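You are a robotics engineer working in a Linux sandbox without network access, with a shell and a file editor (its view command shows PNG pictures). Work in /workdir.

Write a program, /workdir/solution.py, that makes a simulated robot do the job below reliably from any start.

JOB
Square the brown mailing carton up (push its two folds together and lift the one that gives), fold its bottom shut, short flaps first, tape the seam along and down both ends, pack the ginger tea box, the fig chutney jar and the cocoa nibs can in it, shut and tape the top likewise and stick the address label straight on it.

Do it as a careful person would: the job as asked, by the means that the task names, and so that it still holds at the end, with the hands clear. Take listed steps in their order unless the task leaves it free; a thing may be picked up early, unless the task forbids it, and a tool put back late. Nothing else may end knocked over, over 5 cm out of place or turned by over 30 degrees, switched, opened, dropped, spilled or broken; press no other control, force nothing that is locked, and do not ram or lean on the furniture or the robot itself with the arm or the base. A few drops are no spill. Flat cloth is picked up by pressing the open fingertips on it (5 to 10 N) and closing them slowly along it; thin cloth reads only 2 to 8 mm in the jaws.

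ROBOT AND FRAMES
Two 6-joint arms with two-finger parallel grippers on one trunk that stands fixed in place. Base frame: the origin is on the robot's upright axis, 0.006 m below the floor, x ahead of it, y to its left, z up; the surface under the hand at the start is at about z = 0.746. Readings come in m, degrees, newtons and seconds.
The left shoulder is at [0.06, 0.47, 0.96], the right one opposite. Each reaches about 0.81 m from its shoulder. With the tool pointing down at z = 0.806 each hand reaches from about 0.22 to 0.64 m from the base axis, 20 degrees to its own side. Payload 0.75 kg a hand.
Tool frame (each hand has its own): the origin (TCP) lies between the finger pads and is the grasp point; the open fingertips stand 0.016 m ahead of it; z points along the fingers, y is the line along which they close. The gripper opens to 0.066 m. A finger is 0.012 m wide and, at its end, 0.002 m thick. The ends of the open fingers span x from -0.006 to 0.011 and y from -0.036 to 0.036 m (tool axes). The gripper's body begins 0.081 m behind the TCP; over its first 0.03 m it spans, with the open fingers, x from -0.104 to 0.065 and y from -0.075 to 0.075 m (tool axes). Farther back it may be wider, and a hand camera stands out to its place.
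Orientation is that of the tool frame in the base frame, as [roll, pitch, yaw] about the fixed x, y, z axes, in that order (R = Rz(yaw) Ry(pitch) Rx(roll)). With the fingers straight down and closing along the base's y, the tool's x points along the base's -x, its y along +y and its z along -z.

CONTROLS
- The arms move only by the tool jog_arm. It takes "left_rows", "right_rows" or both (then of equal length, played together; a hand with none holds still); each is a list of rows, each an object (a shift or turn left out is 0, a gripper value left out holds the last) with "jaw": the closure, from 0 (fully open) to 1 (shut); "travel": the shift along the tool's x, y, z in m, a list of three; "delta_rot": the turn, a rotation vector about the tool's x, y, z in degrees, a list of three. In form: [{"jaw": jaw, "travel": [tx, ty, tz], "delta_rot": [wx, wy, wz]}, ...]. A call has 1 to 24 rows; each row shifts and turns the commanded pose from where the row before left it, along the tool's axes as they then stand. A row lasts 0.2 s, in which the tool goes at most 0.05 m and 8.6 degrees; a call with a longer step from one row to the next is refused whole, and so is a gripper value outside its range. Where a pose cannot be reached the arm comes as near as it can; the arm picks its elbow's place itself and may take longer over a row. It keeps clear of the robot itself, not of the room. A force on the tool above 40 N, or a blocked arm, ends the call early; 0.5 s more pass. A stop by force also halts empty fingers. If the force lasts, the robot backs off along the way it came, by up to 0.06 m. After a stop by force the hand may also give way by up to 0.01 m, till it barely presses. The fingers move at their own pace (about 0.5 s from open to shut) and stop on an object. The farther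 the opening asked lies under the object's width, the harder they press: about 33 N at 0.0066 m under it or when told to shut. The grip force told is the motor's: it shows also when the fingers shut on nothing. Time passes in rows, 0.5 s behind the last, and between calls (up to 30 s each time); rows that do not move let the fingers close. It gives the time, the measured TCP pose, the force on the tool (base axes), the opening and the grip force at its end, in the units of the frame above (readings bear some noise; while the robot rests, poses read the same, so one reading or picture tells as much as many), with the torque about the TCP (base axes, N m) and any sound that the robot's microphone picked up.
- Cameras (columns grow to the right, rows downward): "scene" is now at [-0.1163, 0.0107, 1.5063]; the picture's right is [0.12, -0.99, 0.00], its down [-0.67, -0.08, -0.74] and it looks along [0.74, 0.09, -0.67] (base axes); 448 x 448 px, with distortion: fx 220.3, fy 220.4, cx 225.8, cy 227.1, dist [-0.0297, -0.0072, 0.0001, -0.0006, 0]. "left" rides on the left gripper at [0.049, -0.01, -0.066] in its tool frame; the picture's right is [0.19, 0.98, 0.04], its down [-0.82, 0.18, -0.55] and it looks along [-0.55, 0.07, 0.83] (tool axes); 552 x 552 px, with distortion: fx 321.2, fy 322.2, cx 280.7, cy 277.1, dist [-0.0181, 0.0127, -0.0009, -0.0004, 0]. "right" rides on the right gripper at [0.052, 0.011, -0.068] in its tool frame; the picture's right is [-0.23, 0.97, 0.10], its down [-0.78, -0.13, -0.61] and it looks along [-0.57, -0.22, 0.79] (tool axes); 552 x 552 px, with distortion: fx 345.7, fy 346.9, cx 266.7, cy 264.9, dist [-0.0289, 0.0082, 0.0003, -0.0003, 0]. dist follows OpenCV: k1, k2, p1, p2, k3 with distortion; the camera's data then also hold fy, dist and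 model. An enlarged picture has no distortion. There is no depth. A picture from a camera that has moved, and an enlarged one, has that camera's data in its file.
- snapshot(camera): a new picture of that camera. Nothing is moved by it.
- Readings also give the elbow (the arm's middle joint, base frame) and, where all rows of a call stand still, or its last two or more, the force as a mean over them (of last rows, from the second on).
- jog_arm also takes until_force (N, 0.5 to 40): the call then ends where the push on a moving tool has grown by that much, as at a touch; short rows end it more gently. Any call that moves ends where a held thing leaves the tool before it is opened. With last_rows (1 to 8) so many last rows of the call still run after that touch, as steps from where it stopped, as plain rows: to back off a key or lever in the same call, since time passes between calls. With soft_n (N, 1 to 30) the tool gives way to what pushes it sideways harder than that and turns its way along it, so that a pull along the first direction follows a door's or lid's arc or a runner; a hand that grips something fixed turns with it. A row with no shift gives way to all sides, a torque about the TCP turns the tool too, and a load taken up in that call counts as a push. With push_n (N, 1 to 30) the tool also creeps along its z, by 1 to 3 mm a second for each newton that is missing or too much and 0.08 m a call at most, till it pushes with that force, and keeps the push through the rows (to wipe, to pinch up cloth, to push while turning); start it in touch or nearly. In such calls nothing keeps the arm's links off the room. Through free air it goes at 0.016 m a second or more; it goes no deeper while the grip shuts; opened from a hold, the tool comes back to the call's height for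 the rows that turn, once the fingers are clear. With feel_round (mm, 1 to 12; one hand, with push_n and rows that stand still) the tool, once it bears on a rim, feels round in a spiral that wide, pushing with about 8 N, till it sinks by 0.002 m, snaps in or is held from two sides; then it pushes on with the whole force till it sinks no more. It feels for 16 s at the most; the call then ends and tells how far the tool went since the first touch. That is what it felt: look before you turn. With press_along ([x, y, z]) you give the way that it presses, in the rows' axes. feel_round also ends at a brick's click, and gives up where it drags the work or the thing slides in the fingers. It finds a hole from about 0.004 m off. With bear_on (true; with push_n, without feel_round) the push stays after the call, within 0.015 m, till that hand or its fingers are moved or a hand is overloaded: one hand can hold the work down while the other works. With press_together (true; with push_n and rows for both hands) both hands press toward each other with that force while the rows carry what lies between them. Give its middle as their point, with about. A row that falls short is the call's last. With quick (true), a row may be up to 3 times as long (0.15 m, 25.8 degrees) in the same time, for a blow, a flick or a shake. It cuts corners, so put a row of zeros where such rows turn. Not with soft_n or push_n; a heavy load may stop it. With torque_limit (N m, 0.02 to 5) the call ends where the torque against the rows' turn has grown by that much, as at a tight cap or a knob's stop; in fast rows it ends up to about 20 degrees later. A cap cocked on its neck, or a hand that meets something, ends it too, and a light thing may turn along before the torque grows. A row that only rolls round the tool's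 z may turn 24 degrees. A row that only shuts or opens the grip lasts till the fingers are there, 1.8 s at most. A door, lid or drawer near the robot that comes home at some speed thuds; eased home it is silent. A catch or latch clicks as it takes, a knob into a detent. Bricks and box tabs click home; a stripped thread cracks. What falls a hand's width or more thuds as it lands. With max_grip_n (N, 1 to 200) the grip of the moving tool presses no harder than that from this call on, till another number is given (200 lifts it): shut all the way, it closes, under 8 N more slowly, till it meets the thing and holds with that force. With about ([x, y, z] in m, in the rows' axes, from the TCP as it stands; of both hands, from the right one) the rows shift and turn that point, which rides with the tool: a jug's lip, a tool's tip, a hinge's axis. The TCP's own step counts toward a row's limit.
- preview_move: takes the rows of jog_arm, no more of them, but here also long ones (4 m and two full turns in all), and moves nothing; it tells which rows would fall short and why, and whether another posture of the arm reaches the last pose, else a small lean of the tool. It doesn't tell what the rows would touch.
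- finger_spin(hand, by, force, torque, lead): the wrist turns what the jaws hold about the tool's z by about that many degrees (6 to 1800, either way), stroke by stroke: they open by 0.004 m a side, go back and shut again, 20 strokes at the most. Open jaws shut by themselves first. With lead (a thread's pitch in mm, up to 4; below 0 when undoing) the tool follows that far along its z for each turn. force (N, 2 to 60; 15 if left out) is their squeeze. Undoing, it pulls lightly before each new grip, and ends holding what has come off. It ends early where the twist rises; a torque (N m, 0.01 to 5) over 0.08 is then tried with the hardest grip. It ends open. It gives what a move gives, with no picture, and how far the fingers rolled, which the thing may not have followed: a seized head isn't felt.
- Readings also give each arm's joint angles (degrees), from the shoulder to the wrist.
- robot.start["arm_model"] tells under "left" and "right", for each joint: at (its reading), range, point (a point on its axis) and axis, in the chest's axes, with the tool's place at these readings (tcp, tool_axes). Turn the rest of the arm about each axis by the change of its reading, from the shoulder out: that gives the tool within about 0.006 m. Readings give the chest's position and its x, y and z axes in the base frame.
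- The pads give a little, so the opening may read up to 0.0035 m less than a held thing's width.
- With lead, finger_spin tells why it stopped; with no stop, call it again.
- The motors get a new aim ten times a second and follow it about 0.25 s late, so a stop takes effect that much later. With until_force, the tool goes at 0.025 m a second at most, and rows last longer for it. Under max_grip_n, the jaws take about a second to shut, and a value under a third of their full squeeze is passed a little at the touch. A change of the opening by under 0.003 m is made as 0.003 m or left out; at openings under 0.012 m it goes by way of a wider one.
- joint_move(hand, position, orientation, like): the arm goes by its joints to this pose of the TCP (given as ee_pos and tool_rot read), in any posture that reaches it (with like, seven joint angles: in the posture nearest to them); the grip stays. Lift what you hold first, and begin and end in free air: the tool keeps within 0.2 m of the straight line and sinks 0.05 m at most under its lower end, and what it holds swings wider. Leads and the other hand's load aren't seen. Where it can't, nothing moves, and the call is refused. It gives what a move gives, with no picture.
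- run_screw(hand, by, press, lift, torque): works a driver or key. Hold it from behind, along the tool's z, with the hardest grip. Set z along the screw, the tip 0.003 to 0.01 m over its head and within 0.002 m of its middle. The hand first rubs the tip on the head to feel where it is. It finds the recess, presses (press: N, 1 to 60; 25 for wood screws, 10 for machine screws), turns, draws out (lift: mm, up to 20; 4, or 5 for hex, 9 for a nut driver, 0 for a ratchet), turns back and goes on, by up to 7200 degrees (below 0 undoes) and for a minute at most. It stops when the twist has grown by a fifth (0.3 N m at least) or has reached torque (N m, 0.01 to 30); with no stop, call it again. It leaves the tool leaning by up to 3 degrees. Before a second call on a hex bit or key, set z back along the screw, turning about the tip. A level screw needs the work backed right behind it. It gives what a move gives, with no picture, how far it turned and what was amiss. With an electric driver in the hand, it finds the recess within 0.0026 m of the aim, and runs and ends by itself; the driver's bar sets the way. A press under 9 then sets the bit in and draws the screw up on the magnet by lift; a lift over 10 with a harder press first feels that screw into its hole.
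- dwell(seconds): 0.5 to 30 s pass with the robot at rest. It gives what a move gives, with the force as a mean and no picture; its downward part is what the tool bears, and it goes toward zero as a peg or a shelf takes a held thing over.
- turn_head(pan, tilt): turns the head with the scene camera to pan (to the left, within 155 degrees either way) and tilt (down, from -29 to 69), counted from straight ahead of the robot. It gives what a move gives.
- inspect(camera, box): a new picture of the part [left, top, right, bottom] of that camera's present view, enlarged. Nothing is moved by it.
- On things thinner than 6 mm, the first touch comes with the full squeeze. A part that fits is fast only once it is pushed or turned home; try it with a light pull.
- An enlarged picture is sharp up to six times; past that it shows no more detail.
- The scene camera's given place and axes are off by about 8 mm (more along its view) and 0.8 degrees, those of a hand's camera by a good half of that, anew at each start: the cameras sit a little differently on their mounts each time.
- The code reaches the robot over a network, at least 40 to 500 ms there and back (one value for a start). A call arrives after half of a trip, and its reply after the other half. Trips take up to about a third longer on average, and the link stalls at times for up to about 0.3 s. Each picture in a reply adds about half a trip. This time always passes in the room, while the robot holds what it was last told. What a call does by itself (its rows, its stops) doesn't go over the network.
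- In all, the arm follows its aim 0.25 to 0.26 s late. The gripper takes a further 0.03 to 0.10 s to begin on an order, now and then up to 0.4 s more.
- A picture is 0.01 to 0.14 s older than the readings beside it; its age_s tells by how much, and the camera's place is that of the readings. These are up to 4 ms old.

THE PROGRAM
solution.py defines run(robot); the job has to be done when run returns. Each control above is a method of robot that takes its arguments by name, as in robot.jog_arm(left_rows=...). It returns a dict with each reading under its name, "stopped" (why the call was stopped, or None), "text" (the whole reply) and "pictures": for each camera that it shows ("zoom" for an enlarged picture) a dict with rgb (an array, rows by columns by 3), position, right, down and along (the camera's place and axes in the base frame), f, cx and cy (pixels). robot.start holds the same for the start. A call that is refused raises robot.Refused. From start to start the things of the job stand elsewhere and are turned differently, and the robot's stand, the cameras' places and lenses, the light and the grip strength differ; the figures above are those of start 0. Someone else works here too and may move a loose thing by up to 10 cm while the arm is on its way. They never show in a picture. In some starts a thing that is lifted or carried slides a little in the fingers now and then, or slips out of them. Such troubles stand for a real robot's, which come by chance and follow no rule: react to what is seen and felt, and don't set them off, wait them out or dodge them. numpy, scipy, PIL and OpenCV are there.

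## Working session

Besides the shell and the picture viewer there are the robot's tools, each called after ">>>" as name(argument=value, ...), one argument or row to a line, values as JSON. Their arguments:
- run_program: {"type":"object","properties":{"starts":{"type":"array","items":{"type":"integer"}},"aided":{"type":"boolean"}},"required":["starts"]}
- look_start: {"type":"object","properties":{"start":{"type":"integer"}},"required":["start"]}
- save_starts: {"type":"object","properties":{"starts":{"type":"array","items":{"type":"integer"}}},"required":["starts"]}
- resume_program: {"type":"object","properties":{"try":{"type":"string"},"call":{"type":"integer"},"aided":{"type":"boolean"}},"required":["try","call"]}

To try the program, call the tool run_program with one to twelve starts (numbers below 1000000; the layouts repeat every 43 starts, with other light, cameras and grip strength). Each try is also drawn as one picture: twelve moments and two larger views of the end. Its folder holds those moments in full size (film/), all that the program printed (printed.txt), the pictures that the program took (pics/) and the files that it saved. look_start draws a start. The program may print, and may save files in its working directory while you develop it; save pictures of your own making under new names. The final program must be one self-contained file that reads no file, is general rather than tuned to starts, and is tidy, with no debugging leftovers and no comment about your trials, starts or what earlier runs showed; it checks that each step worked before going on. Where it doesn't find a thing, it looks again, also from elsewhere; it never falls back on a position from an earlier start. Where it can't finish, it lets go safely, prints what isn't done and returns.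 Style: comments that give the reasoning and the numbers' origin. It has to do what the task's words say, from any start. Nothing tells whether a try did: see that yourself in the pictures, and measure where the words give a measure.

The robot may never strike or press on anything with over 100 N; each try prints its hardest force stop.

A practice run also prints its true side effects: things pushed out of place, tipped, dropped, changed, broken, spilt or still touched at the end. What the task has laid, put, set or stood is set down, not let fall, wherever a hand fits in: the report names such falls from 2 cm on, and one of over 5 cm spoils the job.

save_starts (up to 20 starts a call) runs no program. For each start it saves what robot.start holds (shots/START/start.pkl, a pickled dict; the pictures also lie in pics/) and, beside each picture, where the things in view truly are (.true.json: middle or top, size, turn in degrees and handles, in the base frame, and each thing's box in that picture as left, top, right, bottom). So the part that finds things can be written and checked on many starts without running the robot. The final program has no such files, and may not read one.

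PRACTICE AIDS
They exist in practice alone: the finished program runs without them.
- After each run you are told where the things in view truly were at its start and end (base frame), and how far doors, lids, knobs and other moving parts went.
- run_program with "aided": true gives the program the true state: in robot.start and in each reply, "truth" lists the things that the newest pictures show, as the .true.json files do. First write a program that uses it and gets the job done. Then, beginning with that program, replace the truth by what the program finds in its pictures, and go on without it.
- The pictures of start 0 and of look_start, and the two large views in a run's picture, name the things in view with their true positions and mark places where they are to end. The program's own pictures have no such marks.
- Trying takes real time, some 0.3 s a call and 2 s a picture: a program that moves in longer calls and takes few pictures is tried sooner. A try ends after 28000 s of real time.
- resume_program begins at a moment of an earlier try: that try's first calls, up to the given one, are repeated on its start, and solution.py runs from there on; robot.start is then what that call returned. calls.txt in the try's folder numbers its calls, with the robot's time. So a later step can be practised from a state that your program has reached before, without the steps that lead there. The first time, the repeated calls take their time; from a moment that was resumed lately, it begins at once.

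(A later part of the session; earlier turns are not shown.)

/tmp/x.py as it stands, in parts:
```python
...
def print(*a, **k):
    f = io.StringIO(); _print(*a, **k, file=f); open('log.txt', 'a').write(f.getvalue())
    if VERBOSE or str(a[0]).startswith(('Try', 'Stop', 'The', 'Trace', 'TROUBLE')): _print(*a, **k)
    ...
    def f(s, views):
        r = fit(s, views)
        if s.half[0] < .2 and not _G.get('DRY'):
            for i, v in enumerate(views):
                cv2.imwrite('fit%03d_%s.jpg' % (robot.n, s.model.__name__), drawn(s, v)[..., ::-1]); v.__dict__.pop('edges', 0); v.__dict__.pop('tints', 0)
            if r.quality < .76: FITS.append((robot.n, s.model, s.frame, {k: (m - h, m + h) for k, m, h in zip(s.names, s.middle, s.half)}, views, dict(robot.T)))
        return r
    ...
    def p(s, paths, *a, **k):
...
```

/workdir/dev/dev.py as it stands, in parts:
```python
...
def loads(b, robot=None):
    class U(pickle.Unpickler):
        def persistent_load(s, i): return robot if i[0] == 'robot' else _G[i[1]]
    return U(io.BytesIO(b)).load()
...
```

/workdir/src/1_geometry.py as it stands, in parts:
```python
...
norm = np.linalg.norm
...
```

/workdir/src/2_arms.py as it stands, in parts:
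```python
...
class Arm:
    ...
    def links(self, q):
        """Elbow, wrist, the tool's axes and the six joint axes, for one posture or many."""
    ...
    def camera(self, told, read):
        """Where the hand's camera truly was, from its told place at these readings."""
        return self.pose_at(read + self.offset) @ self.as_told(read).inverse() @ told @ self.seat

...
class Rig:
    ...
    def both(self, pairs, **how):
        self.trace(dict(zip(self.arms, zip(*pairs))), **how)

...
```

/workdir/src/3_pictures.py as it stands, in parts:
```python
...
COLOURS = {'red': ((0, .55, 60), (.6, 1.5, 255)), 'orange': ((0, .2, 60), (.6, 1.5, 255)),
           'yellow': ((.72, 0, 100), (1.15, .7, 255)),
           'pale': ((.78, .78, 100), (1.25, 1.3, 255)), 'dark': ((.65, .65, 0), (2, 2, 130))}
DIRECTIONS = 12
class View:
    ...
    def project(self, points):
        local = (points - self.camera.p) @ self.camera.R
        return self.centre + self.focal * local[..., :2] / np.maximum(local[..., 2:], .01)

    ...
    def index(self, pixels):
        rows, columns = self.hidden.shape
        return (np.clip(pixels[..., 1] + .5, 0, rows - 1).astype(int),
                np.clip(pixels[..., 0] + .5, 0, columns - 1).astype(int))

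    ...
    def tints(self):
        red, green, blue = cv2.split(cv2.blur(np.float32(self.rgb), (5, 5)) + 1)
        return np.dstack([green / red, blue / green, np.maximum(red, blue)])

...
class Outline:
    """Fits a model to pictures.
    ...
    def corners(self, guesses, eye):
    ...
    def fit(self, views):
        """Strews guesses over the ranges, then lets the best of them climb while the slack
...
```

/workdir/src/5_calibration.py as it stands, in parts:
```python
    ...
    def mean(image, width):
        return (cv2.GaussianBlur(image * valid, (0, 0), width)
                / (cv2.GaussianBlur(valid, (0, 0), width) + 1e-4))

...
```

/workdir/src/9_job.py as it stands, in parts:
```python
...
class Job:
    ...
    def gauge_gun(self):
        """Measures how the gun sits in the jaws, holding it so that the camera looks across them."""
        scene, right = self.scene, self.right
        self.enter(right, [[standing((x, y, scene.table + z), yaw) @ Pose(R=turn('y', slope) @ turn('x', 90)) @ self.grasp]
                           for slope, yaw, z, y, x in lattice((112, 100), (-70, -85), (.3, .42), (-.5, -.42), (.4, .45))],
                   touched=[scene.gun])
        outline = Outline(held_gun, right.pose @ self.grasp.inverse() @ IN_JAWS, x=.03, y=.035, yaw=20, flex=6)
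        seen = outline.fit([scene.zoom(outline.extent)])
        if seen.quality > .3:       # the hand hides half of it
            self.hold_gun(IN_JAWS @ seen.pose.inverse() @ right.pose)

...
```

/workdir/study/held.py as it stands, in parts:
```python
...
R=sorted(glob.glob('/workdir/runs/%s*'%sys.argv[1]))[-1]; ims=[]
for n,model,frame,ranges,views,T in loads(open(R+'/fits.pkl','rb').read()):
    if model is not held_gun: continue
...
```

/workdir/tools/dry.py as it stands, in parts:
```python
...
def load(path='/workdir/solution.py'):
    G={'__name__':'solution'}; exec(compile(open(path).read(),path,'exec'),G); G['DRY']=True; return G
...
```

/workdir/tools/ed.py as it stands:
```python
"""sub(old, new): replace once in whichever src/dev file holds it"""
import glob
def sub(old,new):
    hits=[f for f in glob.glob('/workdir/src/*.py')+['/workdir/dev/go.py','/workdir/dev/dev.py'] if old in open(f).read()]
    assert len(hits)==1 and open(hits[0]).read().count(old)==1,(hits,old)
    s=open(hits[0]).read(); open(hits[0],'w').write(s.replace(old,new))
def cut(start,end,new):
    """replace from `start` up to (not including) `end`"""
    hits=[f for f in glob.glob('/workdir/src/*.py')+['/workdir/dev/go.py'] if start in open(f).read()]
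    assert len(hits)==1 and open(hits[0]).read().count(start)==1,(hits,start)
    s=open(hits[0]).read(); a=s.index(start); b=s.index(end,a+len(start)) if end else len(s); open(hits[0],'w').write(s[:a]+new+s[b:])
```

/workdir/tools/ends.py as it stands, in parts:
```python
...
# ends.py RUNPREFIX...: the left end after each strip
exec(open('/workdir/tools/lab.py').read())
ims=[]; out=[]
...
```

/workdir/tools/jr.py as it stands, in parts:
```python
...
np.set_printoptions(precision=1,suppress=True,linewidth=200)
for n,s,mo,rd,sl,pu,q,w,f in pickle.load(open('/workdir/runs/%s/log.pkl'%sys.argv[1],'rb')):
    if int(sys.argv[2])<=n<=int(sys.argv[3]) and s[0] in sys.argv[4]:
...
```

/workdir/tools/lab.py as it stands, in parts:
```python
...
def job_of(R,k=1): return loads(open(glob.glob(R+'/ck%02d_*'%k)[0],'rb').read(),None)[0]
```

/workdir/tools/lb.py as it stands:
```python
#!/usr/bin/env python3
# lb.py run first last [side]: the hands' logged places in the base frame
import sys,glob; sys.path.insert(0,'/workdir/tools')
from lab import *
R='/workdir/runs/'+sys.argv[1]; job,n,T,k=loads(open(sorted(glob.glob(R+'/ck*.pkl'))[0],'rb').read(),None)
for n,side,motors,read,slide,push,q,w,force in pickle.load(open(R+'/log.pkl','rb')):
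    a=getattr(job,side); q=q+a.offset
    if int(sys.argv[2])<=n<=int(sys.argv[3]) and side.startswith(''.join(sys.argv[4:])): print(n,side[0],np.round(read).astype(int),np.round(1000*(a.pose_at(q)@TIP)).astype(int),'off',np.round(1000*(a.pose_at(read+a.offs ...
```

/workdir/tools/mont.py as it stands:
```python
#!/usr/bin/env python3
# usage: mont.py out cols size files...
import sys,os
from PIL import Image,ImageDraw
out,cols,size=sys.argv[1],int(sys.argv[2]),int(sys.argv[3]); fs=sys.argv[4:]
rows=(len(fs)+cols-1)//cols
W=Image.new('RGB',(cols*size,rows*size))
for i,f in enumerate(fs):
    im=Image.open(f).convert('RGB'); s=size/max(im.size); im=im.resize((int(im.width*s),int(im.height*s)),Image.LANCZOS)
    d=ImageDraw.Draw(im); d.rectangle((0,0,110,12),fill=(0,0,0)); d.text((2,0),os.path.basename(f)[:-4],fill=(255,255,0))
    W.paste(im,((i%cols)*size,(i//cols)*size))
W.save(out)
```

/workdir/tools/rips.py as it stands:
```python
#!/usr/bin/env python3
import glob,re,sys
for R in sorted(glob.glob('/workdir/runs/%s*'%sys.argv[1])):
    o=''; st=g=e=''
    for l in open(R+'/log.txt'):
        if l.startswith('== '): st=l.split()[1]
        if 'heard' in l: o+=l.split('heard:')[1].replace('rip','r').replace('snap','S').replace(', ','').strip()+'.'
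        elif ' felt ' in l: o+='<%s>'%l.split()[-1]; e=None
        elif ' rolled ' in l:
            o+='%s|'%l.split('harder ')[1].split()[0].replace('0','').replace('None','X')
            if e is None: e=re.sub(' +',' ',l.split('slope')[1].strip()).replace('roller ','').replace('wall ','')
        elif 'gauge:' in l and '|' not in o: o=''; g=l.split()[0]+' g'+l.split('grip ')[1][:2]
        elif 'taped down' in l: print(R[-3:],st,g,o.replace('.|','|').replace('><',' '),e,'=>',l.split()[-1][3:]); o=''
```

```bash
cd /workdir && cat src/5_calibration.py; grep -n "def tape_gun" -A16 src/4_things.py; grep -A4 " 164 look" runs/110_start174/log.txt | cut -c1-120; python3 tools/mont.py /tmp/m.png 3 420 runs/110_start174/fit061_tape_gun.jpg runs/110_start174/fit154_tape_gun.jpg runs/110_start174/fit065_tape_gun.jpg
```

```text
# ------------------------------------------------------------------------------- calibration

# The hands truly lie up to 6 degrees from their readings, some 2 cm at the fingertips, and the
# carton's folds are 7 mm thick. So all three cameras look at the table, patches of its grain
# are matched between their pictures, and one fit gives what makes the pictures agree:
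# the table's height, how the scene camera sits, and for each arm its joints' zero errors, how
# it stands on its foot and how its camera sits. These are their likely sizes, in mm and degrees.
SPREAD = np.r_[10, 5, 5, 7, .5, .5, .5, np.tile(np.r_[.6, .6, .6, 2.5, 1.5, 2, 3, 3, 3, .3, .3, .3,
                                                      3, 3, 5, .4, .4, .4], 2)]
GROUND = np.stack(np.meshgrid(np.arange(.1, .85, .001), np.arange(-.9, .45, .001), indexing='ij'), -1)
PATCH = 22


def grain(view, surface):
    """The picture laid onto the surface, with only its fine pattern left, and where it covers a patch."""
    pixels = view.project(surface).astype(np.float32)
    flat = cv2.remap(view.rgb, pixels, None, cv2.INTER_LINEAR)
    # The robot is dark; and a surface seen from afar or at a slant has no grain left.
    rays = surface - view.camera.p
    sharp = np.einsum('ijk,ijk->ij', rays, rays) < .003 * view.focal * -rays[..., 2]
    valid = cv2.erode(np.float32(sharp & (flat[..., 0] > 70)), np.ones((9, 9)))

    def mean(image, width):
        return (cv2.GaussianBlur(image * valid, (0, 0), width)
                / (cv2.GaussianBlur(valid, (0, 0), width) + 1e-4))

    light = np.log(cv2.cvtColor(flat, cv2.COLOR_RGB2GRAY) + np.float32(10))
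    pattern = mean(light, 1) - mean(light, 4)
    return pattern / (np.sqrt(mean(pattern ** 2, 6)) + .003) * valid, cv2.blur(valid, (2 * PATCH, 2 * PATCH)) > .8


def shift_between(first, second, row, column, reach):
    """By how many cells a patch of the first pattern lies off in the second; None if unclear."""
    def around(image, half):
        return image[row - half:row + half + 1, column - half:column + half + 1]

    like = cv2.matchTemplate(around(second, PATCH + reach), around(first, PATCH), cv2.TM_CCOEFF_NORMED)
    _, best, _, (j, i) = cv2.minMaxLoc(like)
    if best < .5 or min(i, j) == 0 or max(i, j) == 2 * reach:
        return None
    (a, b, c), (d, _, e), (f, g, h) = like[i - 1:i + 2, j - 1:j + 2]
    mixed = (c + f - a - h) / 4
    curve = np.array([[2 * best - b - g, mixed], [mixed, 2 * best - d - e]])
    rival = cv2.circle(like, (j, i), 4, 0, -1).max()
    # Straight grain fixes one direction only, and the carton's flutes repeat.
    if np.linalg.eigvalsh(curve)[0] < .004 or rival > best - .05:
        return None
    return vec(i, j) - reach + np.linalg.solve(curve, vec(g - b, e - d) / 2)


def match_grain(views, surface, reach, dice):
    """Pairs of sightings of one spot: the views' numbers, and the spot as each of them places it."""
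    patterns, covered = zip(*(grain(view, surface) for view in views))
    pairs, spots = [], []
    edge = PATCH + reach + 2
    for row, column in itertools.product(*(range(edge, size - edge, 18) for size in surface.shape[:2])):
        seen = dice.permutation(np.flatnonzero([mask[row, column] for mask in covered]))
        for a, b in [*zip(seen, seen[1:]), *zip(seen, seen[2:])]:
            if norm(views[a].camera.p - views[b].camera.p) > .01:
                shift = shift_between(patterns[a], patterns[b], row, column, reach)
                if shift is not None:
                    pairs.append((a, b))
                    spots.append(surface[row, column] + [ZERO, (*shift / 1000, 0)])
    return np.array(pairs), np.array(spots)


def calibrate(shots, arms, table, relief, dice):
    """Corrects the arms from shots (view, arm or None, joint readings) of the table with `relief`
    lying on it. Gives the table's height, how the scene camera sits, and the outline of the part
    of the table that several pictures have shown to be there."""
    told = [view.camera for view, _, _ in shots]

    def slip(errors):
        return Pose(errors[:3] / 1000, twist(errors[3:]))

    def cameras(errors):
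        for arm, (offset, foot, seat) in zip(arms, errors[7:].reshape(2, 3, 6)):
            arm.offset, arm.shoulder, arm.seat = offset, arm.told @ slip(foot), slip(seat)
        return [arm.camera(camera, read) if arm else camera @ slip(errors[1:7])
                for camera, (_, arm, read) in zip(told, shots)]

    def paired(errors):
        places, axes = zip(*((camera.p, camera.R) for camera in cameras(errors)))
        return np.array(places)[pairs] - Z * errors[0] / 1000, np.array(axes)[pairs]

    def misses(errors):
        """How far apart (mm) the two rays of each pair meet the surface."""
        places, axes = paired(errors)
        ways = np.einsum('...ij,...j', axes, rays)
        hits = places + ways * (spots - places)[..., 2:] / ways[..., 2:]
        return 1000 * (hits[:, 0, :2] - hits[:, 1, :2])

    errors, views = np.zeros(len(SPREAD)), [view for view, _, _ in shots]
    for reach, loose, tight in ((45, 30, 2), (25, 10, 1), (5, 1.5, .5)):
        for view, camera in zip(views, cameras(errors)):
            view.camera = camera.shifted(-Z * errors[0] / 1000)
        pairs, spots = match_grain(views, np.dstack([GROUND, relief + table]), reach, dice)
        if len(pairs) < 100:
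            raise Trouble('the table shows too little pattern to calibrate the arms')
        places, axes = paired(errors)
        rays = np.einsum('...ji,...j', axes, spots - places)
        # However many patches a picture has, they share its errors and count as 25 at most.
        share = np.sqrt(np.minimum(1, 25 / np.bincount(pairs.ravel())[pairs].min(1)))
        for tolerance in np.geomspace(loose, tight, 10):
            miss = misses(errors)
            weight = (share / tolerance / (1 + (miss ** 2).sum(1) / tolerance ** 2))[:, None]
            slopes = np.array([((misses(errors + step) - miss) / .01 * weight).ravel()
                               for step in .01 * np.eye(len(errors))])
            errors = errors - np.linalg.solve(slopes @ slopes.T + np.diag(SPREAD ** -2),
                                              slopes @ (miss * weight).ravel() + errors / SPREAD ** 2)
    agree = norm(misses(errors), axis=1) < 1
    counts = np.bincount(pairs[agree].ravel(), minlength=len(shots))
    for arm in arms:
        if sum(count > 30 for count, shot in zip(counts, shots) if shot[1] is arm) < 5:
            raise Trouble(f'the pictures of the {arm.side} hand do not agree with each other')
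    seen, times = np.unique(spots[agree, 0, :2], axis=0, return_counts=True)
    return table + errors[0] / 1000, slip(errors[1:7]), cv2.convexHull(np.float32(seen[times > 1]))
94:def tape_gun():
95-    return [face(*circle(*ROLL[:2], .025, ROLL_RADIUS)),
96-            face(*circle(*ROLL[:2], .025, .037), colour='red'),
97-            # The small roller tells most about the turn when the handle is hidden: it counts twice.
98-            *[face(*circle(*ROLLER[:2], GUN_HALF, ROLLER_RADIUS), colour='dark')] * 2,
99-            *cuboid(-.1535, -.022, -.028, -.006, -.02, .012)]
100-
101-
102-def held_gun(flex=0):
103-    """The gun in the frame IN_JAWS; the fingers let it give sideways by the angle `flex`."""
104-    return [face(*[(x + z * sin(flex), y, z - x * sin(flex)) for x, y, z in IN_JAWS.inverse() @ np.array(corners[1:])],
105-                 colour=colour) for colour, corners in tape_gun()]
106-
107-
108-def label():
109-    return [face(*rectangle(-LABEL_LENGTH / 2, LABEL_LENGTH / 2, -LABEL_WIDTH / 2, LABEL_WIDTH / 2, 0), colour='pale')]
110-
  164 look can(hand) q0.90 (0.387 0.034 -90) moved [-15   8] width=0.0588 height=0.0684 err [-5 12] 0 [0.058, 0.058, 0.0
  166 look can(hand) q0.93 (0.388 0.035 -90) moved [1 1] width=0.0598 height=0.0677 err [-4 13] 0 [0.058, 0.058, 0.069]
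  167 grip right off [14  2 32] width 54.0
TROUBLE n=171 square_up make_room clear bring put_down: the cocoa nibs can has slipped out of the hand
Trying again, as the cocoa nibs can has slipped out of the hand.
```

View /tmp/m.png

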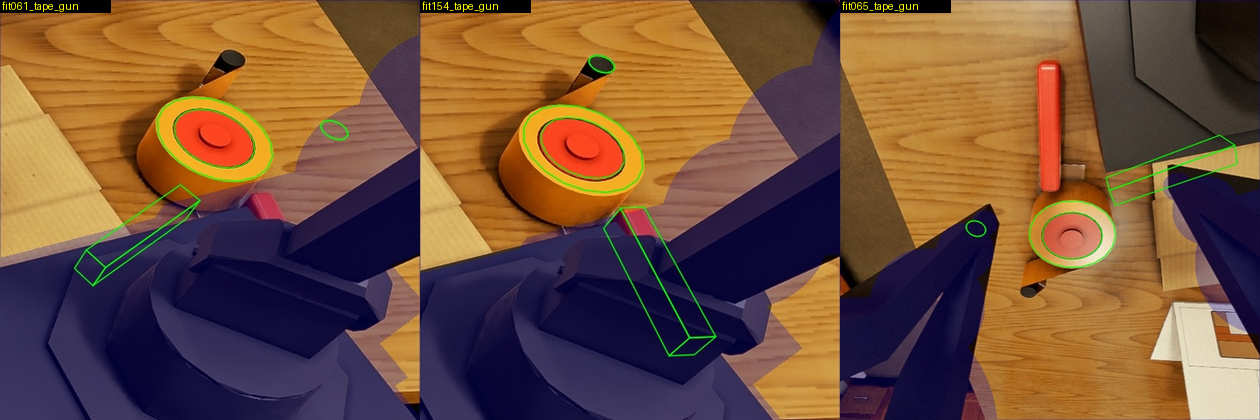

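```bash
cd /workdir && grep -B4 -A5 -m1 "TROUBLE" runs/110_start175/log.txt | grep -v "true tilt\|Trying" | cut -c1-150; echo; awk '/== 1/,/== 2/' runs/110_start176/log.txt | grep -v "Trying\|TXT\|hand)\|grip\|enter" | cut -c1-120 | tail -32; python3 tools/lb.py 110_start176 122 124;  python3 tools/lb.py 110_start176 179 182; python3 tools/lb.py 110_start179 132 134
```

```text
  90 enter left 0.010 #150 [-32.  18.  93.  -8.  68. -93.] ['bring', 'put_down']
  96 look can(hand) q0.88 (0.419 0.243 63) moved [-1  3] width=0.0537 height=0.07 err [-4  0] 0 [0.052, 0.052, 0.071]
  100 look tea_box(hand) q0.97 (0.300 0.189 -95) moved [0 1] length=0.0887 width=0.0476 height=0.0593 err [-4  2] -1 [0.09, 0.048, 0.058]
  101 grip left off [ 11 -10  25] width 40.6
TROUBLE n=107 square_up make_room clear bring put_down: the ginger tea box has slipped out of the hand
  114 look flat_carton q0.91 (0.404 -0.128 -84) moved [0 0] 
  spot (0.389 -0.113 -83) 0.013 ['fig'] 0s
  117 look tea_box(hand) q0.57 (0.310 0.209 -95) moved [10 19] length=0.0924 width=0.0465 height=0.064 err [ -7 -28] 0 [0.09, 0.048, 0.058]

        true tilt 90 yaw -70.0 mid [ 0.393 -0.197  0.796] bbf=90 btf=50 bw=90 fbf=90 ftf=46 lbf=90 ltf=87 lw=90 rtf=87
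  420 rolled [92  0 73] harder 3 h[ 5 -8 -1] slope 79 side 2 roller [123   7  73] wall [-113    1] w24.0
  423 rolled [ 35   6 124] harder 3 h[ 6 -4 -1] slope 83 side 3 roller [ 42  12 120] wall [-113    1] w22.1
  424 rolled [ 18   5 122] harder 3  w22.1
  429 rolled [  7   7 121] harder None h[ 4 -3 -3] slope 77 side -0 roller [ 15   1 120] wall [-113    2] w22.1
  444 look standing_carton q0.74 (0.392 -0.199 -71) moved [0 0] skew=92.1 near=81.7 far=82.7
        true tilt 90 yaw -71.0 mid [ 0.394 -0.198  0.796] 
  456 look standing_carton q0.76 (0.392 -0.199 -71) moved [0 0] skew=91.9 near=81.1 far=33.6
        true tilt 90 yaw -71.0 mid [ 0.394 -0.198  0.796] bbf=90 btf=90 bw=90 fbf=90 ftf=90 lbf=90 ltf=90 lw=90 rtf=90 r
  463 rolled [100  -3  70] harder 1 h[ 4 -6 -3] slope 80 side 2 roller [124   7  70] wall [-113    2] w22.6
  466 rolled [ 46   2 122] harder 1 h[ 4 -3 -3] slope 80 side 3 roller [ 58  13 121] wall [-113    2] w22.1
  467 rolled [ 18   2 120] harder 1  w22.1
  471 rolled [-20   3 118] harder 1  w22.1
  472 rolled [-58   3 115] harder 1  w22.2
  473 rolled [-94   2 113] harder 1  w22.4
  474 rolled [-142   -7   99] harder 1  w21.8
  475 felt 4.2
  476 felt 2.8
  477 felt 2.4
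  479 rolled [-128    7   61] harder 1 h[ 3 -1 -3] slope 66 side -3 roller [-136   -5   53] wall [-112    2] w21.6
  494 look taped_carton q0.87 (0.398 -0.198 -69) moved [6 2] skew=89.8
        true tilt 90 yaw -69.0 mid [ 0.397 -0.197  0.796] bbf=90 btf=90 bw=90 fbf=90 ftf=90 rtf=90 rw=90
  495 taped down 0.060
== 12 stick the label on n=495 t=1260
  497 look feeder q0.87 (0.635 0.076 -76) moved [-1  0]  err [ 3 -4] -0 
  509 look feeder q0.38 (0.635 0.076 -76) moved [0 1]  err [240 310] 80 
  511 look taped_carton q0.82 (0.398 -0.198 -69) moved [0 0] skew=89.7
        true tilt 90 yaw -69.0 mid [ 0.397 -0.197  0.796] bbf=90 btf=90 bw=90 fbf=90 ftf=90 lbf=90 ltf=90 lw=90 rtf=90 r
  522 look taped_carton q0.85 (0.397 -0.196 -69) moved [0 1] skew=89.6
        true tilt 90 yaw -69.0 mid [ 0.396 -0.195  0.796] 
  523 look label q0.99 (0.383 -0.204 -67) moved [ 4 -1]  true [0.381, -0.201, 0.849] -156.0 [0.848, 0.849]
The end
123 l [-47  43  87 -34  39  73] [372  27 745] off [-3  3  0] P [ 0  0 -2] F [-10  14   8]
123 r [  -3   20  144 -105  -34   27] [ 315 -367  747] off [ 1 -2  0] P [ 0  0 -2] F [-10  -5  19]
124 l [-47  44  85 -34  40  72] [370  20 745] off [0 0 0] P [0 0 0] F [0 0 0]
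124 r [  -3   20  144 -105  -34   27] [ 316 -367  746] off [0 0 0] P [0 0 0] F [0 1 0]
179 l [-48  45  83 -33  41  71] [373  11 745] off [-2  1  1] P [ 0  0 -2] F [-12  15  11]
179 r [  -1   18  144   64   28 -140] [ 315 -383  746] off [ 1 -2  0] P [ 0  0 -2] F [-9 -6 16]
180 l [-48  46  82 -32  40  69] [372   5 745] off [-2  0 -1] P [ -2 -12 -14] F [11  2  6]
180 r [   1   18  144   65   29 -139] [ 316 -373  745] off [0 1 0] P [ 2 12 -6] F [ -6 -14  10]
182 l [-40  48  94 -90  43 129] [371   3 748] off [2 3 0] P [ 0 -1 -3] F [2 5 8]
182 r [ 36   4 117  22  46 -58] [ 343 -192  890] off [ 1 -5  4] P [ 0 -1 -4] F [-10 -13  13]
132 l [-61  58  56 -16  42  31] [ 339 -108  748] off [-2 -4  1] P [  1 -12 -14] F [  9 -11   4]
132 r [ -19   28  120   32   49 -140] [ 383 -487  748] off [-3 -1  1] P [-1 12 -6] F [  8 -16  -4]
134 l [-59  54  67 -25  32  41] [ 338 -102  752] off [0 0 0] P [0 0 0] F [-9 14  2]
134 r [ -11    5  122   23   60 -120] [ 377 -460  872] off [0 0 0] P [0 0 0] F [-2  0  3]
```

```bash
cd /workdir && python3 - <<'E'
exec(open('/workdir/tools/lab.py').read())
rows=[]
for R in sorted(glob.glob('runs/10[3458]_*')+glob.glob('runs/110_*')):
    try: job=job_of(R,1); L=pickle.load(open(R+'/log.pkl','rb'))
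    except Exception as e: continue
    txt=open(R+'/log.txt').read()
    stops=[int(m) for m in re.findall(r'TROUBLE n=(\d+) square_up both.*force',txt)]
    a=job.right; prev=None
    for e in L:
        n,side,motors,read,slide,push,q,w,force=e
        if side!='right': continue
        if prev is not None and abs(prev[5][2]+2)<.01 and norm(prev[5][:2])<.01 and (n in stops or norm(push[:2])>11.5):
            span=norm(a.links(prev[3]+a.offset)[1]-a.shoulder.p)
            rows.append((round(span,3),R[5:].replace('start',''),n in stops,np.round(prev[8]).astype(int),np.round(force).astype(int), [s-n for s in stops if 0<s-n<3]))
        prev=e
for r in sorted(rows,key=lambda r:r[0])[:26]: print(*r)
print([ (r[0],r[1],r[2],r[5]) for r in rows if r[2] or r[5]], len(rows))
E
```

```text
0.238 110_176 True [-7 -4 12] [0 6 0] []
0.241 110_176 True [-10  -5  19] [0 1 0] []
0.242 110_176 False [-9 -6 16] [ -6 -14  10] []
0.246 110_176 True [-10  -6  22] [-1  0  1] []
0.251 110_176 True [-9 -2 14] [0 2 0] []
0.263 105_142 False [-8  0  8] [  1 -13   2] []
0.274 105_129 False [-8  0  6] [-10 -14   8] []
0.277 110_172 False [-7 -1  6] [-10 -12   9] []
0.297 105_148 False [0 0 6] [  3 -19   5] []
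0.303 105_135 False [-7  2  9] [  6 -21  -8] []
0.303 105_141 False [-9  0 14] [  8 -21  -6] []
0.304 103_98 False [-10   0  14] [  8 -18  -7] []
0.306 103_92 False [-9  2 12] [  7 -19  -6] []
0.31 110_178 False [-10   2  13] [  6 -15  -4] []
0.323 108_144 False [-12   1  11] [  6 -16  -6] []
0.33 110_177 False [-9  1 12] [  7 -20  -5] []
0.331 103_101 False [-9  1 10] [  8 -18  -6] []
0.344 105_137 False [-8  1  7] [  7 -18  -6] []
0.347 103_94 False [-9  1  8] [  9 -19  -6] []
0.35 110_180 False [-9 -1 15] [  8 -17  -3] []
0.356 110_179 False [ 2 -2 10] [  8 -16  -4] [2]
0.357 108_131 False [-11   2  14] [ 10 -19  -2] []
0.358 103_104 False [-13  -3  17] [  7 -11   7] []
0.359 103_89 False [ 1 -2  8] [  7 -12   7] []
0.359 108_146 False [-16  -2  14] [  7 -13   6] []
0.36 103_103 False [-12  -2  10] [ 10 -14   6] []
[(np.float64(0.241), '110_176', True, []), (np.float64(0.238), '110_176', True, []), (np.float64(0.251), '110_176', True, []), (np.float64(0.246), '110_176', True, []), (np.float64(0.356), '110_179', False, [2])] 42
```

```bash
cd /workdir && grep -E "gauge|take_gun', 'hover|look tape_gun\(hand|TROUBLE|grip right.*width 2|lay_gun|let_go|TXT" runs/110_start178/log.txt | cut -c1-140; echo; for R in runs/110_start179 runs/110_start177; do echo -n "${R:5} "; grep -E "gauge|take_gun', 'hover" $R/log.txt | sed -E 's/.*enter right [-0-9.]+ (#[0-9]).*/\1/; s/.*gauge: roller moved (\[[^]]*\]) lean ([0-9]+).*true h(\[[^]]*\]).*/\1L\2h\3/' | tr -s ' ' | tr '\n' ' ' | cut -c1-230; echo; done
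```

```text
  184 look tape_gun(hand) q0.65 (0.273 -0.735 6) moved [-2  1]  err [2 3] 1 
  187 grip right off [-1 -3  0] width 22.0
  194 gauge: roller moved [ 3  0 32] lean 21 | grip 24.3 true h[-1  2 36] slope 113 side 1 roller [225 -98 180] wall [-109   -3]
TROUBLE n=194 tape: the gun has slid out to the fingertips
  209 look tape_gun(hand) q0.69 (0.265 -0.747 10) moved [ -9 -10]  err [2 1] 1 
  211 look tape_gun(hand) q0.59 (0.261 -0.741 8) moved [-4  6]  err [-2  7] -1 
  214 grip right off [-1 -1  0] width 22.0
  221 gauge: roller moved [ 2  0 32] lean 21 | grip 24.5 true h[-2  3 36] slope 113 side 1 roller [223 -99 182] wall [-109   -3]
TROUBLE n=221 tape: the gun has slid out to the fingertips
  237 look tape_gun(hand) q0.68 (0.257 -0.756 12) moved [-11 -11]  err [2 2] 1 
  239 look tape_gun(hand) q0.66 (0.257 -0.757 12) moved [0 0]  err [2 1] 1 
  242 grip right off [0 0 1] width 22.0
  249 gauge: roller moved [-2  0 36] lean 28 | grip 24.8 true h[ 0  3 -2] slope 113 side 2 roller [225 -92 185] wall [-109   -3]
TROUBLE n=261 tape lay_strip: the tape does not stick
  281 look tape_gun(hand) q0.62 (0.255 -0.754 11) moved [-5  3]  err [-2  5] -1 
  284 grip right off [-1 -1  0] width 22.0
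  291 gauge: roller moved [ 3  0 33] lean 20 | grip 24.9 true h[-1  2 35] slope 112 side 2 roller [ 229 -102  181] wall [-110   -3]
TROUBLE n=291 tape: the gun has slid out to the fingertips
  307 look tape_gun(hand) q0.69 (0.251 -0.772 17) moved [-10 -13]  err [3 0] 1 
  309 look tape_gun(hand) q0.65 (0.250 -0.772 17) moved [0 0]  err [2 0] 1 
  312 grip right off [-2 -1  1] width 22.0
  319 gauge: roller moved [ 4  0 33] lean 21 | grip 25.0 true h[ 0  2 34] slope 112 side 2 roller [ 228 -102  182] wall [-110   -3]
TROUBLE n=319 tape: the gun has slid out to the fingertips

110_start179 [ 12 0 -10]L39h[-1 4 -6] [17 0 7]L34h[ 0 4 -4] [ 3 0 -5]L38h[ 0 4 -5] [4 0 8]L34h[ 3 5 -3] 

110_start177 [-7 0 -8]L38h[ 3 0 -3] [ -3 0 -10]L39h[ 2 0 -6] [-3 0 -3]L37h[ 3 1 -6] [-5 0 -5]L38h[ 2 0 -6] [-9 0 4]L35h[ 7 2 -3] 
```

```bash
cd /workdir && sed -n 73,77p dev/dev.py; ls runs/110_start178/*held* runs/110_start180/*held* | head -20 | tr '\n' ' '; python3 tools/mont.py /tmp/m.png 3 448 runs/110_start178/fit194_held_gun.jpg runs/110_start178/fit249_held_gun.jpg $(ls runs/110_start180/*held* | head -1)
```

```text
def gun_truth(job):
    T = job.rig.robot.T; F = job.scene.carton.pose; G = job.right.pose @ job.grasp.inverse(); t = T['red tape gun']
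    c = G.inverse() @ vec(*t['centre']); h = G.inverse() @ vec(*t['handles'][0]) - vec(-.094, -.018, 0); r = c + (c - h) * 1.5 * vec(0, 1, 1)
    d = F.R.T @ G.R @ (vec(.094, 0, 0) + c - h)
    return 'h%s slope %.0f side %.0f roller %s wall %s' % (mm(h), atan2(-d[2], d[0]), atan2(d[1], .094), mm(F.inverse() @ (G @ (ROLLER + r))), mm(F.inverse() @ vec(*T['left wall']['centre']))[:2])
runs/110_start178/fit194_held_gun.jpg runs/110_start178/fit221_held_gun.jpg runs/110_start178/fit249_held_gun.jpg runs/110_start178/fit291_held_gun.jpg runs/110_start178/fit319_held_gun.jpg runs/110_start180/fit140_held_gun.jpg runs/110_start180/fit206_held_gun.jpg runs/110_start180/fit249_held_gun.jpg runs/110_start180/fit286_held_gun.jpg runs/110_start180/fit419_held_gun.jpg runs/110_start180/fit451_held_gun.jpg 
```

View /tmp/m.png

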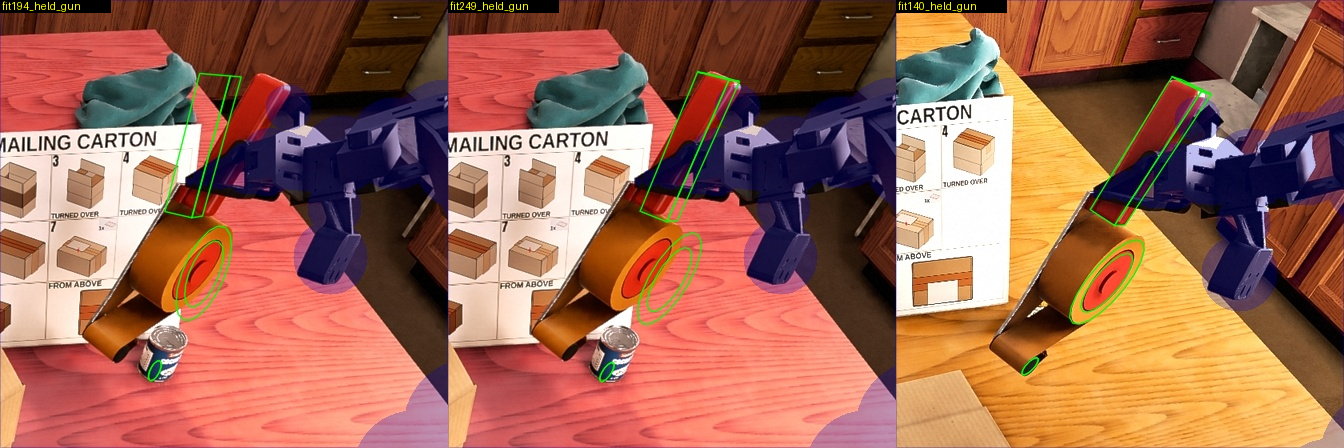

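```bash
cd /workdir && cat > /tmp/g.py <<'E'
exec(open('/workdir/tools/lab.py').read())
from multiprocessing import Pool
def one(R):
    out=[]
    try: F=loads(open(R+'/fits.pkl','rb').read(),None)
    except Exception: return out
    F=[f for f in F if f[1].__name__=='held_gun'][:2]
    for n,model,frame,ranges,views,T in F:
        v=views[0]; res=[]
        for dark in (((.65,.65,0),(2,2,130)),((.3,.4,0),(2,2,110))):
            COLOURS['dark']=dark
            o=Outline(held_gun,frame,**ranges); s=o.fit(views); px=v.project(o.corners(o.best,v.camera.p)[1])[0]; a,b=o.lines[2][2:]; c=px[a:b].mean(0)
            res.append((s.quality,c,v.tints[v.index(c)]))
        out.append('%s q%.2f q%.2f d%d %s'%(R[5:].replace('start',''),res[0][0],res[1][0],norm(res[0][1]-res[1][1]),' '.join('%.2g'%x for x in res[1][2])))
    return out
for o in Pool(2).map(one,sorted(glob.glob('runs/10[58]_*')+glob.glob('runs/110_*'))):
    if o: print(' | '.join(o))
E
OMP_NUM_THREADS=1 python3 /tmp/g.py
```

```text
105_129 q0.70 q0.76 d0 0.83 0.96 31 | 105_129 q0.69 q0.79 d1 0.8 0.94 28
105_135 q0.68 q0.74 d0 0.81 0.83 30 | 105_135 q0.70 q0.75 d0 0.79 0.84 32
105_137 q0.75 q0.76 d0 0.79 0.78 25 | 105_137 q0.71 q0.71 d1 0.78 0.77 28
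105_140 q0.74 q0.74 d0 0.89 0.79 45 | 105_140 q0.74 q0.78 d0 0.84 0.74 47
105_141 q0.61 q0.61 d0 0.87 0.79 25 | 105_141 q0.59 q0.60 d0 0.79 0.79 27
105_142 q0.76 q0.77 d1 0.88 0.82 28 | 105_142 q0.66 q0.67 d0 0.94 0.89 31
105_143 q0.66 q0.77 d0 0.69 0.72 43 | 105_143 q0.69 q0.75 d0 0.71 0.76 46
105_145 q0.67 q0.76 d1 0.75 0.77 15 | 105_145 q0.66 q0.76 d0 0.87 0.77 16
105_146 q0.45 q0.74 d0 0.59 0.65 24 | 105_146 q0.50 q0.72 d1 0.66 0.77 30
105_148 q0.67 q0.66 d2 0.83 0.84 38 | 105_148 q0.74 q0.74 d0 0.82 0.83 35
108_130 q0.67 q0.69 d1 0.78 0.87 31 | 108_130 q0.48 q0.61 d0 0.63 0.81 37
108_131 q0.68 q0.68 d0 0.8 0.96 53
108_134 q0.65 q0.77 d2 0.68 0.72 16 | 108_134 q0.53 q0.76 d1 0.68 0.81 16
108_136 q0.72 q0.80 d0 0.75 0.97 34 | 108_136 q0.71 q0.80 d0 0.75 0.98 32
108_138 q0.66 q0.67 d0 0.87 0.98 42 | 108_138 q0.58 q0.59 d0 0.88 0.94 45
108_139 q0.66 q0.76 d0 0.74 0.81 25 | 108_139 q0.69 q0.72 d0 0.78 0.82 24
108_144 q0.61 q0.61 d0 0.93 0.98 42
108_146 q0.46 q0.73 d0 0.6 0.64 25 | 108_146 q0.47 q0.70 d1 0.63 0.69 28
110_172 q0.75 q0.77 d0 0.79 0.84 54 | 110_172 q0.69 q0.67 d3 0.82 0.88 54
110_175 q0.75 q0.76 d0 0.76 0.8 37 | 110_175 q0.73 q0.71 d2 0.8 0.85 47
110_176 q0.61 q0.62 d0 0.94 1.1 38 | 110_176 q0.70 q0.70 d0 0.83 1 42
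110_177 q0.70 q0.74 d1 0.7 0.89 26 | 110_177 q0.67 q0.75 d0 0.75 0.86 26
110_178 q0.34 q0.67 d37 0.65 0.69 28 | 110_178 q0.33 q0.63 d36 0.65 0.68 28
110_179 q0.71 q0.71 d0 0.9 0.92 27 | 110_179 q0.75 q0.75 d0 0.9 0.93 29
110_180 q0.74 q0.77 d0 0.87 0.82 37 | 110_180 q0.75 q0.76 d0 0.84 0.8 40
110_183 q0.73 q0.73 d0 0.89 0.89 36 | 110_183 q0.71 q0.71 d0 0.9 0.89 37
110_189 q0.75 q0.77 d0 0.82 1.1 23 | 110_189 q0.74 q0.78 d0 0.77 1.2 23
```

```bash
cd /workdir && grep -n "'dark'" src/*.py | cut -c1-140; python3 - <<'E'
import sys; sys.path.insert(0,'tools')
from ed import *
sub("""           'yellow': ((.72, 0, 100), (1.15, .7, 255)),
           'pale': ((.78, .78, 100), (1.25, 1.3, 255)), 'dark': ((.65, .65, 0), (2, 2, 130))}""","""           'yellow': ((.72, 0, 100), (1.15, .7, 255)), 'pale': ((.78, .78, 100), (1.25, 1.3, 255)),
           'dark': ((.65, .65, 0), (2, 2, 130)), 'black': ((.3, .4, 0), (2, 2, 110))}""")
sub("ROLLER_RADIUS), colour='dark')","ROLLER_RADIUS), colour='black')")
sub("if seen.quality > .3:       # the hand hides half of it","if seen.quality > .45:      # the hand hides much of it")
E
cat > /tmp/g.py <<'E'
exec(open('/workdir/tools/lab.py').read())
from multiprocessing import Pool
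def one(R):
    out=[]
    try: F=loads(open(R+'/fits.pkl','rb').read(),None)
    except Exception: return out
    F=[f for f in F if f[1].__name__=='tape_gun' and 'red tape gun' in f[5] and norm(f[2].p[:2]-f[5]['red tape gun']['centre'][:2])<.025 and f[3]['x'][1]<.05][:3]
    for n,model,frame,ranges,views,T in F:
        res=[]
        for dark in (((.65,.65,0),(2,2,130)),((.3,.4,0),(2,2,110))):
            COLOURS['black']=dark; res.append(Outline(tape_gun,frame,**ranges).fit(views).quality)
        out.append('%.2f>%.2f'%tuple(res))
    return out and [R[5:].replace('start','')]+out
print('; '.join(' '.join(o) for o in Pool(2).map(one,sorted(glob.glob('runs/10[58]_*')+glob.glob('runs/110_*'))) if o))
E
OMP_NUM_THREADS=1 python3 /tmp/g.py
```

```text
src/3_pictures.py:8:           'pale': ((.78, .78, 100), (1.25, 1.3, 255)), 'dark': ((.65, .65, 0), (2, 2, 130))}
src/4_things.py:98:            *[face(*circle(*ROLLER[:2], GUN_HALF, ROLLER_RADIUS), colour='dark')] * 2,
src/4_things.py:114:    return [*cuboid(-.059, .059, -.05, .0565, 0, FEEDER_TOP, 'dark'), *[face(*top, colour='pale')] * 2]
105_137 0.74>0.74 0.75>0.75; 105_140 0.64>0.64 0.55>0.55 0.61>0.61; 105_143 0.75>0.75; 105_146 0.65>0.65; 108_130 0.74>0.74 0.68>0.68; 108_134 0.66>0.66 0.53>0.53 0.72>0.72; 108_144 0.71>0.71 0.64>0.64 0.66>0.66; 110_172 0.67>0.67 0.75>0.75; 110_174 0.68>0.68; 110_177 0.52>0.52 0.54>0.54 0.53>0.53; 110_178 0.65>0.65 0.71>0.71 0.69>0.69; 110_180 0.72>0.72 0.64>0.64 0.74>0.74; 110_183 0.64>0.64 0.61>0.61 0.63>0.63
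```

```bash
cd /workdir && python3 tools/rips.py 110_ 2>&1 | cut -c1-220
```

```text
172 4 172 g27 r|rrr|r|rr|rr|rr|r|<2.5 1.4 2.9 1.5 2.3 3.5>S| 72 side -3 [-145 -6 113] [-111 -5] w23.8 => 20
172 4 237 g27 r|rrr|r|rr|rr|rr|r|<-0.5 0.6 1.0 1.3 1.0 0.7 2.0>r.<2.7>r.<0.3>r.<1.6>S| 73 side -4 [-146 -5 110] [-110 -3] w23.8 => 60
172 11 422 g27 rSr|rrr|r|rr|rr|rr|r|r.<2.6>r.<1.3>r.<0.9 3.0>SrSrSrS| 66 side -4 [-129 -5 51] [-104 0] w22.3 => 60
175 4 222 g32 r|rrr|r|rr|r|rr|r|<2.8 1.6>r.<2.6>r.<1.6>S| 69 side -2 [-135 7 121] [-110 5] w22.3 => 60
175 11 389 g32 rSr|rrr|r|rr|rr|rr|r|<0.5 1.1>r.<0.9 1.9>r.<1.3>r.<1.1>Sr.<3.4>rS| 69 side -3 [-134 9 43] [-107 8] w22.9 => 60
176 4 242 g23 r.2|Srr.2|r.2|rr.2|rr.2|rr.2|rr.2|rr.<2.5 1.1 3.0>r.<2.4>S.2| 67 side -4 [-141 -8 126] [-113 -4] w22.1 => 60
176 11 409 g22 rSrSr.3|rrr.3|r.3|r.X|S.r.1|Srr.1|rr.1|rr.1|rr.1|r.1|r.1|r.<4.2 2.8>rSr.<2.4>S.1| 66 side -3 [-136 -5 53] [-112 2] w21.6 => 60
177 4 205 g32 r|rrr|r|rr|rr|r|r|<2.2 2.6>r.<2.2>r.<1.5>S| 69 side -7 [-138 -16 127] [-113 -2] w22.6 => 60
177 11 354 g32 r|rrr|r|rr|rr|rr|r|r.<6.4>r.<4.1>r.<3.5>SrS| 68 side -6 [-134 -10 51] [-108 -3] w22.3 => 60
179 4 196 g31 r|rrr|r|rr|rr|rr|r|<2.9 1.0 2.5>r.<1.8>S| 68 side -3 [-133 2 127] [-108 0] w22.2 => 50
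179 11 331 g32 rSr|rrr|r|rr|rr|rr|r|<2.3 2.4>r.<2.3 1.8>Sr.<3.6>X|S. 71 side -2 [-134 9 47] [-107 4] w23.1 => 60
180 4 206 g29 X|r|rr|r|rr|rr|rr|r|<1.0 1.6 0.8 0.4 1.4>r.<1.2 2.3>r.<1.1 3.8 1.6>S| 73 side -9 [-151 -25 112] [-114 -10] w23.5 => 60
180 11 419 g29 r|Srr.r|r|rr|rr|rr|r|r.<0.6 2.0>r.<1.6>rSr.<0.2 2.8>S| 70 side -6 [-144 -17 42] [-108 -9] w22.6 => 60
183 4 211 g26 r.2|rrr.2|r.2|rr.2|rr.2|r.2|rr.2|<2.1 2.9 1.7 3.2 1.8 3.2>S.2| 73 side -7 [-143 -18 115] [-109 -8] w23.7 => 20
183 4 283 g26 r|rrrr|r|r|rr|rr|r|<1.0 0.9 1.8 1.7 1.5 2.4 2.1 3.8>r.<2.1>S| 74 side -6 [-146 -13 109] [-107 -2] w23.9 => 60
183 11 448 g25 rSr|rrr|r|rr|r|r|r|r.<4.1>r.<3.0>r.<1.4>SrS| 69 side -3 [-133 0 49] [-108 -1] w23.1 => 60
189 4 164 g32 r|rrr|r|rr|rr|rr|r|r.<3.7>r.<2.5 2.7>S| 68 side -2 [-134 2 124] [-112 -3] w22.7 => 60
189 11 329 g32 rSr|rrr|r|rr|rr|rr|r|r.<2.9 1.7>r.<3.4>Sr.<1.8>rS| 69 side -1 [-135 6 48] [-108 -2] w22.7 => 60
```

```bash
cd /workdir && grep -E "^ +(14[0-9]|20[0-9]|21[0-9]|22[01]|249|25[0-9]) (gauge|rolled|look standing)" runs/110_start180/log.txt | cut -c1-150; grep -E "TXT (20|21|22)" runs/110_start180/log.txt | cut -c1-120; python3 tools/lb.py 110_start180 211 221 r; python3 tools/lb.py 110_start176 422 429; grep -E "TXT (41|42)" runs/110_start176/log.txt | cut -c1-100
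```

```text
  140 gauge: roller moved [-6  0 -3] lean 38 | grip 29.4 true h[ 4 -1  4] slope 112 side -8 roller [219 -25 190] wall [-35  -6]
  206 gauge: roller moved [-6  0 -3] lean 38 | grip 29.0 true h[ 4 -1  4] slope 113 side -1 roller [181 -70 189] wall [-114   -9]
  208 look standing_carton q0.82 (0.363 -0.213 -71) moved [0 0] skew=90.2 near=50.9 far=42.9
  221 rolled [ 93   1 146] harder None h[ 2 -6 -2] slope 81 side -6 roller [119 -26 148] wall [-116   -8] w23.3
  249 gauge: roller moved [-6  0 -5] lean 38 | grip 28.4 true h[ 4 -1  5] slope 113 side -1 roller [188 -64 191] wall [-113   -9]
  251 look standing_carton q0.76 (0.363 -0.210 -71) moved [ 1 -1] skew=89.9 near=53.1 far=74.3
  257 rolled [109  -3 146] harder 0 h[ 4 -5  5] slope 81 side -1 roller [123 -11 145] wall [-114  -10] w22.6
214 r [ 24 -24 115 159 -34  12] [ 438 -345 1128] off [4 2 1] P [0 0 0] F [-8 -3 -8]
215 r [ 17 -21 130 169 -15   9] [ 441 -354 1041] off [4 1 1] P [0 0 0] F [-2  0  1]
216 r [ 24 -24 127 162 -22  24] [ 424 -333 1065] off [ 3  4 -3] P [-1  2  0] F [  2  -3 -13]
217 r [ 24 -24 127 160 -22  26] [ 424 -332 1065] off [ 4  3 -3] P [-1  3  0] F [  3  -3 -14]
218 r [ 25 -24 128 160 -22  28] [ 423 -331 1065] off [ 3  4 -2] P [-1  3  0] F [  4  -2 -12]
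219 r [ 25 -24 127 160 -23  29] [ 423 -330 1065] off [ 3  3 -2] P [-1  4  0] F [  3  -2 -13]
220 r [ 25 -24 127 160 -23  30] [ 423 -329 1065] off [ 4  4 -2] P [-1  4  0] F [  4  -3 -13]
422 r [ 42 -14 121 134 -33  59] [ 431 -254 1043] off [ 1  8 10] P [-1  3 -4] F [-4 -6  2]
424 r [ 50 -10 117 128 -41  63] [ 418 -217 1039] off [ 3  4 13] P [-1  2 -5] F [-2 -7  6]
425 l [-53  38  84 -88  29 101] [ 359 -108  893] off [-1 -1 -3] P [0 0 0] F [  9 -13  -6]
426 l [-43  57  59 -94  52  41] [ 432 -121  893] off [-2 -3 -7] P [0 0 0] F [-15  14   4]
427 l [-44  64  51 -95  51  39] [ 437 -135  853] off [ 0 -2  6] P [  0   0 -13] F [-18  21  26]
428 r [ 52  -8 115 127 -43  64] [ 417 -198 1052] off [0 0 0] P [0 0 0] F [4 8 4]
   TXT 419 heard: rip, snap, rip, snap, rip
   TXT 421 heard: rip, rip, rip
   TXT 424 heard: rip
   TXT 428 heard: rip
   TXT 428 stopped in row 5 (left hand): the force on the tool passed its limit at 40 N (the reading
```

```bash
cd /workdir && python3 - <<'E'
exec(open('/workdir/tools/lab.py').read())
import collections
top=collections.defaultdict(list)
for R in sorted(glob.glob('runs/10[58]_*')+glob.glob('runs/110_*')):
    try: L=pickle.load(open(R+'/log.pkl','rb'))
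    except Exception as e: continue
    st=[(int(m[2]),int(m[1])) for m in re.finditer(r'== (\d+) .* n=(\d+)',open(R+'/log.txt').read())]
    best={}
    for n,side,motors,read,slide,push,q,w,force in L:
        k=max([s for a,s in st if a<n],default=0); key=(k,side[0],round(norm(push)))
        best[key]=max(best.get(key,0),round(norm(force)))
    for key,v in best.items(): top[key].append(v)
for key,v in sorted(top.items()):
    if max(v)>=28: print(key,len(v),sorted(v)[::-1][:8])
E
grep -h "TROUBLE.*force" runs/10[3-8]_*/log.txt runs/110_*/log.txt | sed -E 's/TROUBLE n=[0-9]+ //; s/trace _logged.*\((left|right).*at ([0-9]+) N.*/\1/' | sort | uniq -c
```

```text
(1, 'l', 0) 29 [31, 25, 25, 24, 24, 24, 23, 23]
(1, 'l', 6) 19 [31, 27, 27, 26, 25, 24, 24, 22]
(1, 'r', 0) 29 [28, 28, 26, 25, 25, 24, 24, 24]
(1, 'r', 6) 24 [32, 27, 26, 24, 23, 23, 22, 22]
(2, 'l', 8) 27 [31, 31, 30, 29, 28, 28, 28, 28]
(4, 'r', 2) 22 [37, 36, 34, 34, 34, 33, 33, 32]
(4, 'r', 3) 27 [36, 34, 33, 30, 29, 29, 28, 26]
(4, 'r', 4) 27 [30, 30, 26, 26, 25, 23, 23, 22]
(5, 'l', 8) 25 [31, 29, 28, 28, 27, 27, 27, 27]
(6, 'l', 8) 25 [33, 32, 32, 32, 31, 31, 31, 29]
(8, 'r', 0) 23 [28, 26, 23, 23, 23, 22, 18, 17]
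(11, 'l', 8) 1 [30]
(11, 'l', 13) 21 [40, 39, 38, 38, 38, 37, 33, 33]
(11, 'r', 0) 21 [28, 14, 14, 14, 14, 14, 14, 14]
(11, 'r', 2) 19 [31, 31, 31, 27, 24, 24, 23, 23]
(11, 'r', 3) 21 [39, 31, 29, 28, 27, 25, 24, 22]
(11, 'r', 4) 21 [31, 29, 28, 26, 21, 20, 18, 18]
(12, 'l', 8) 1 [29]
(12, 'r', 6) 21 [29, 29, 29, 29, 28, 26, 24, 24]
      2 pack draw_out left
      1 pack pick right
      5 square_up both right
      1 square_up make_room clear bring pick left
      1 tape lay_strip roll_tape press left
```

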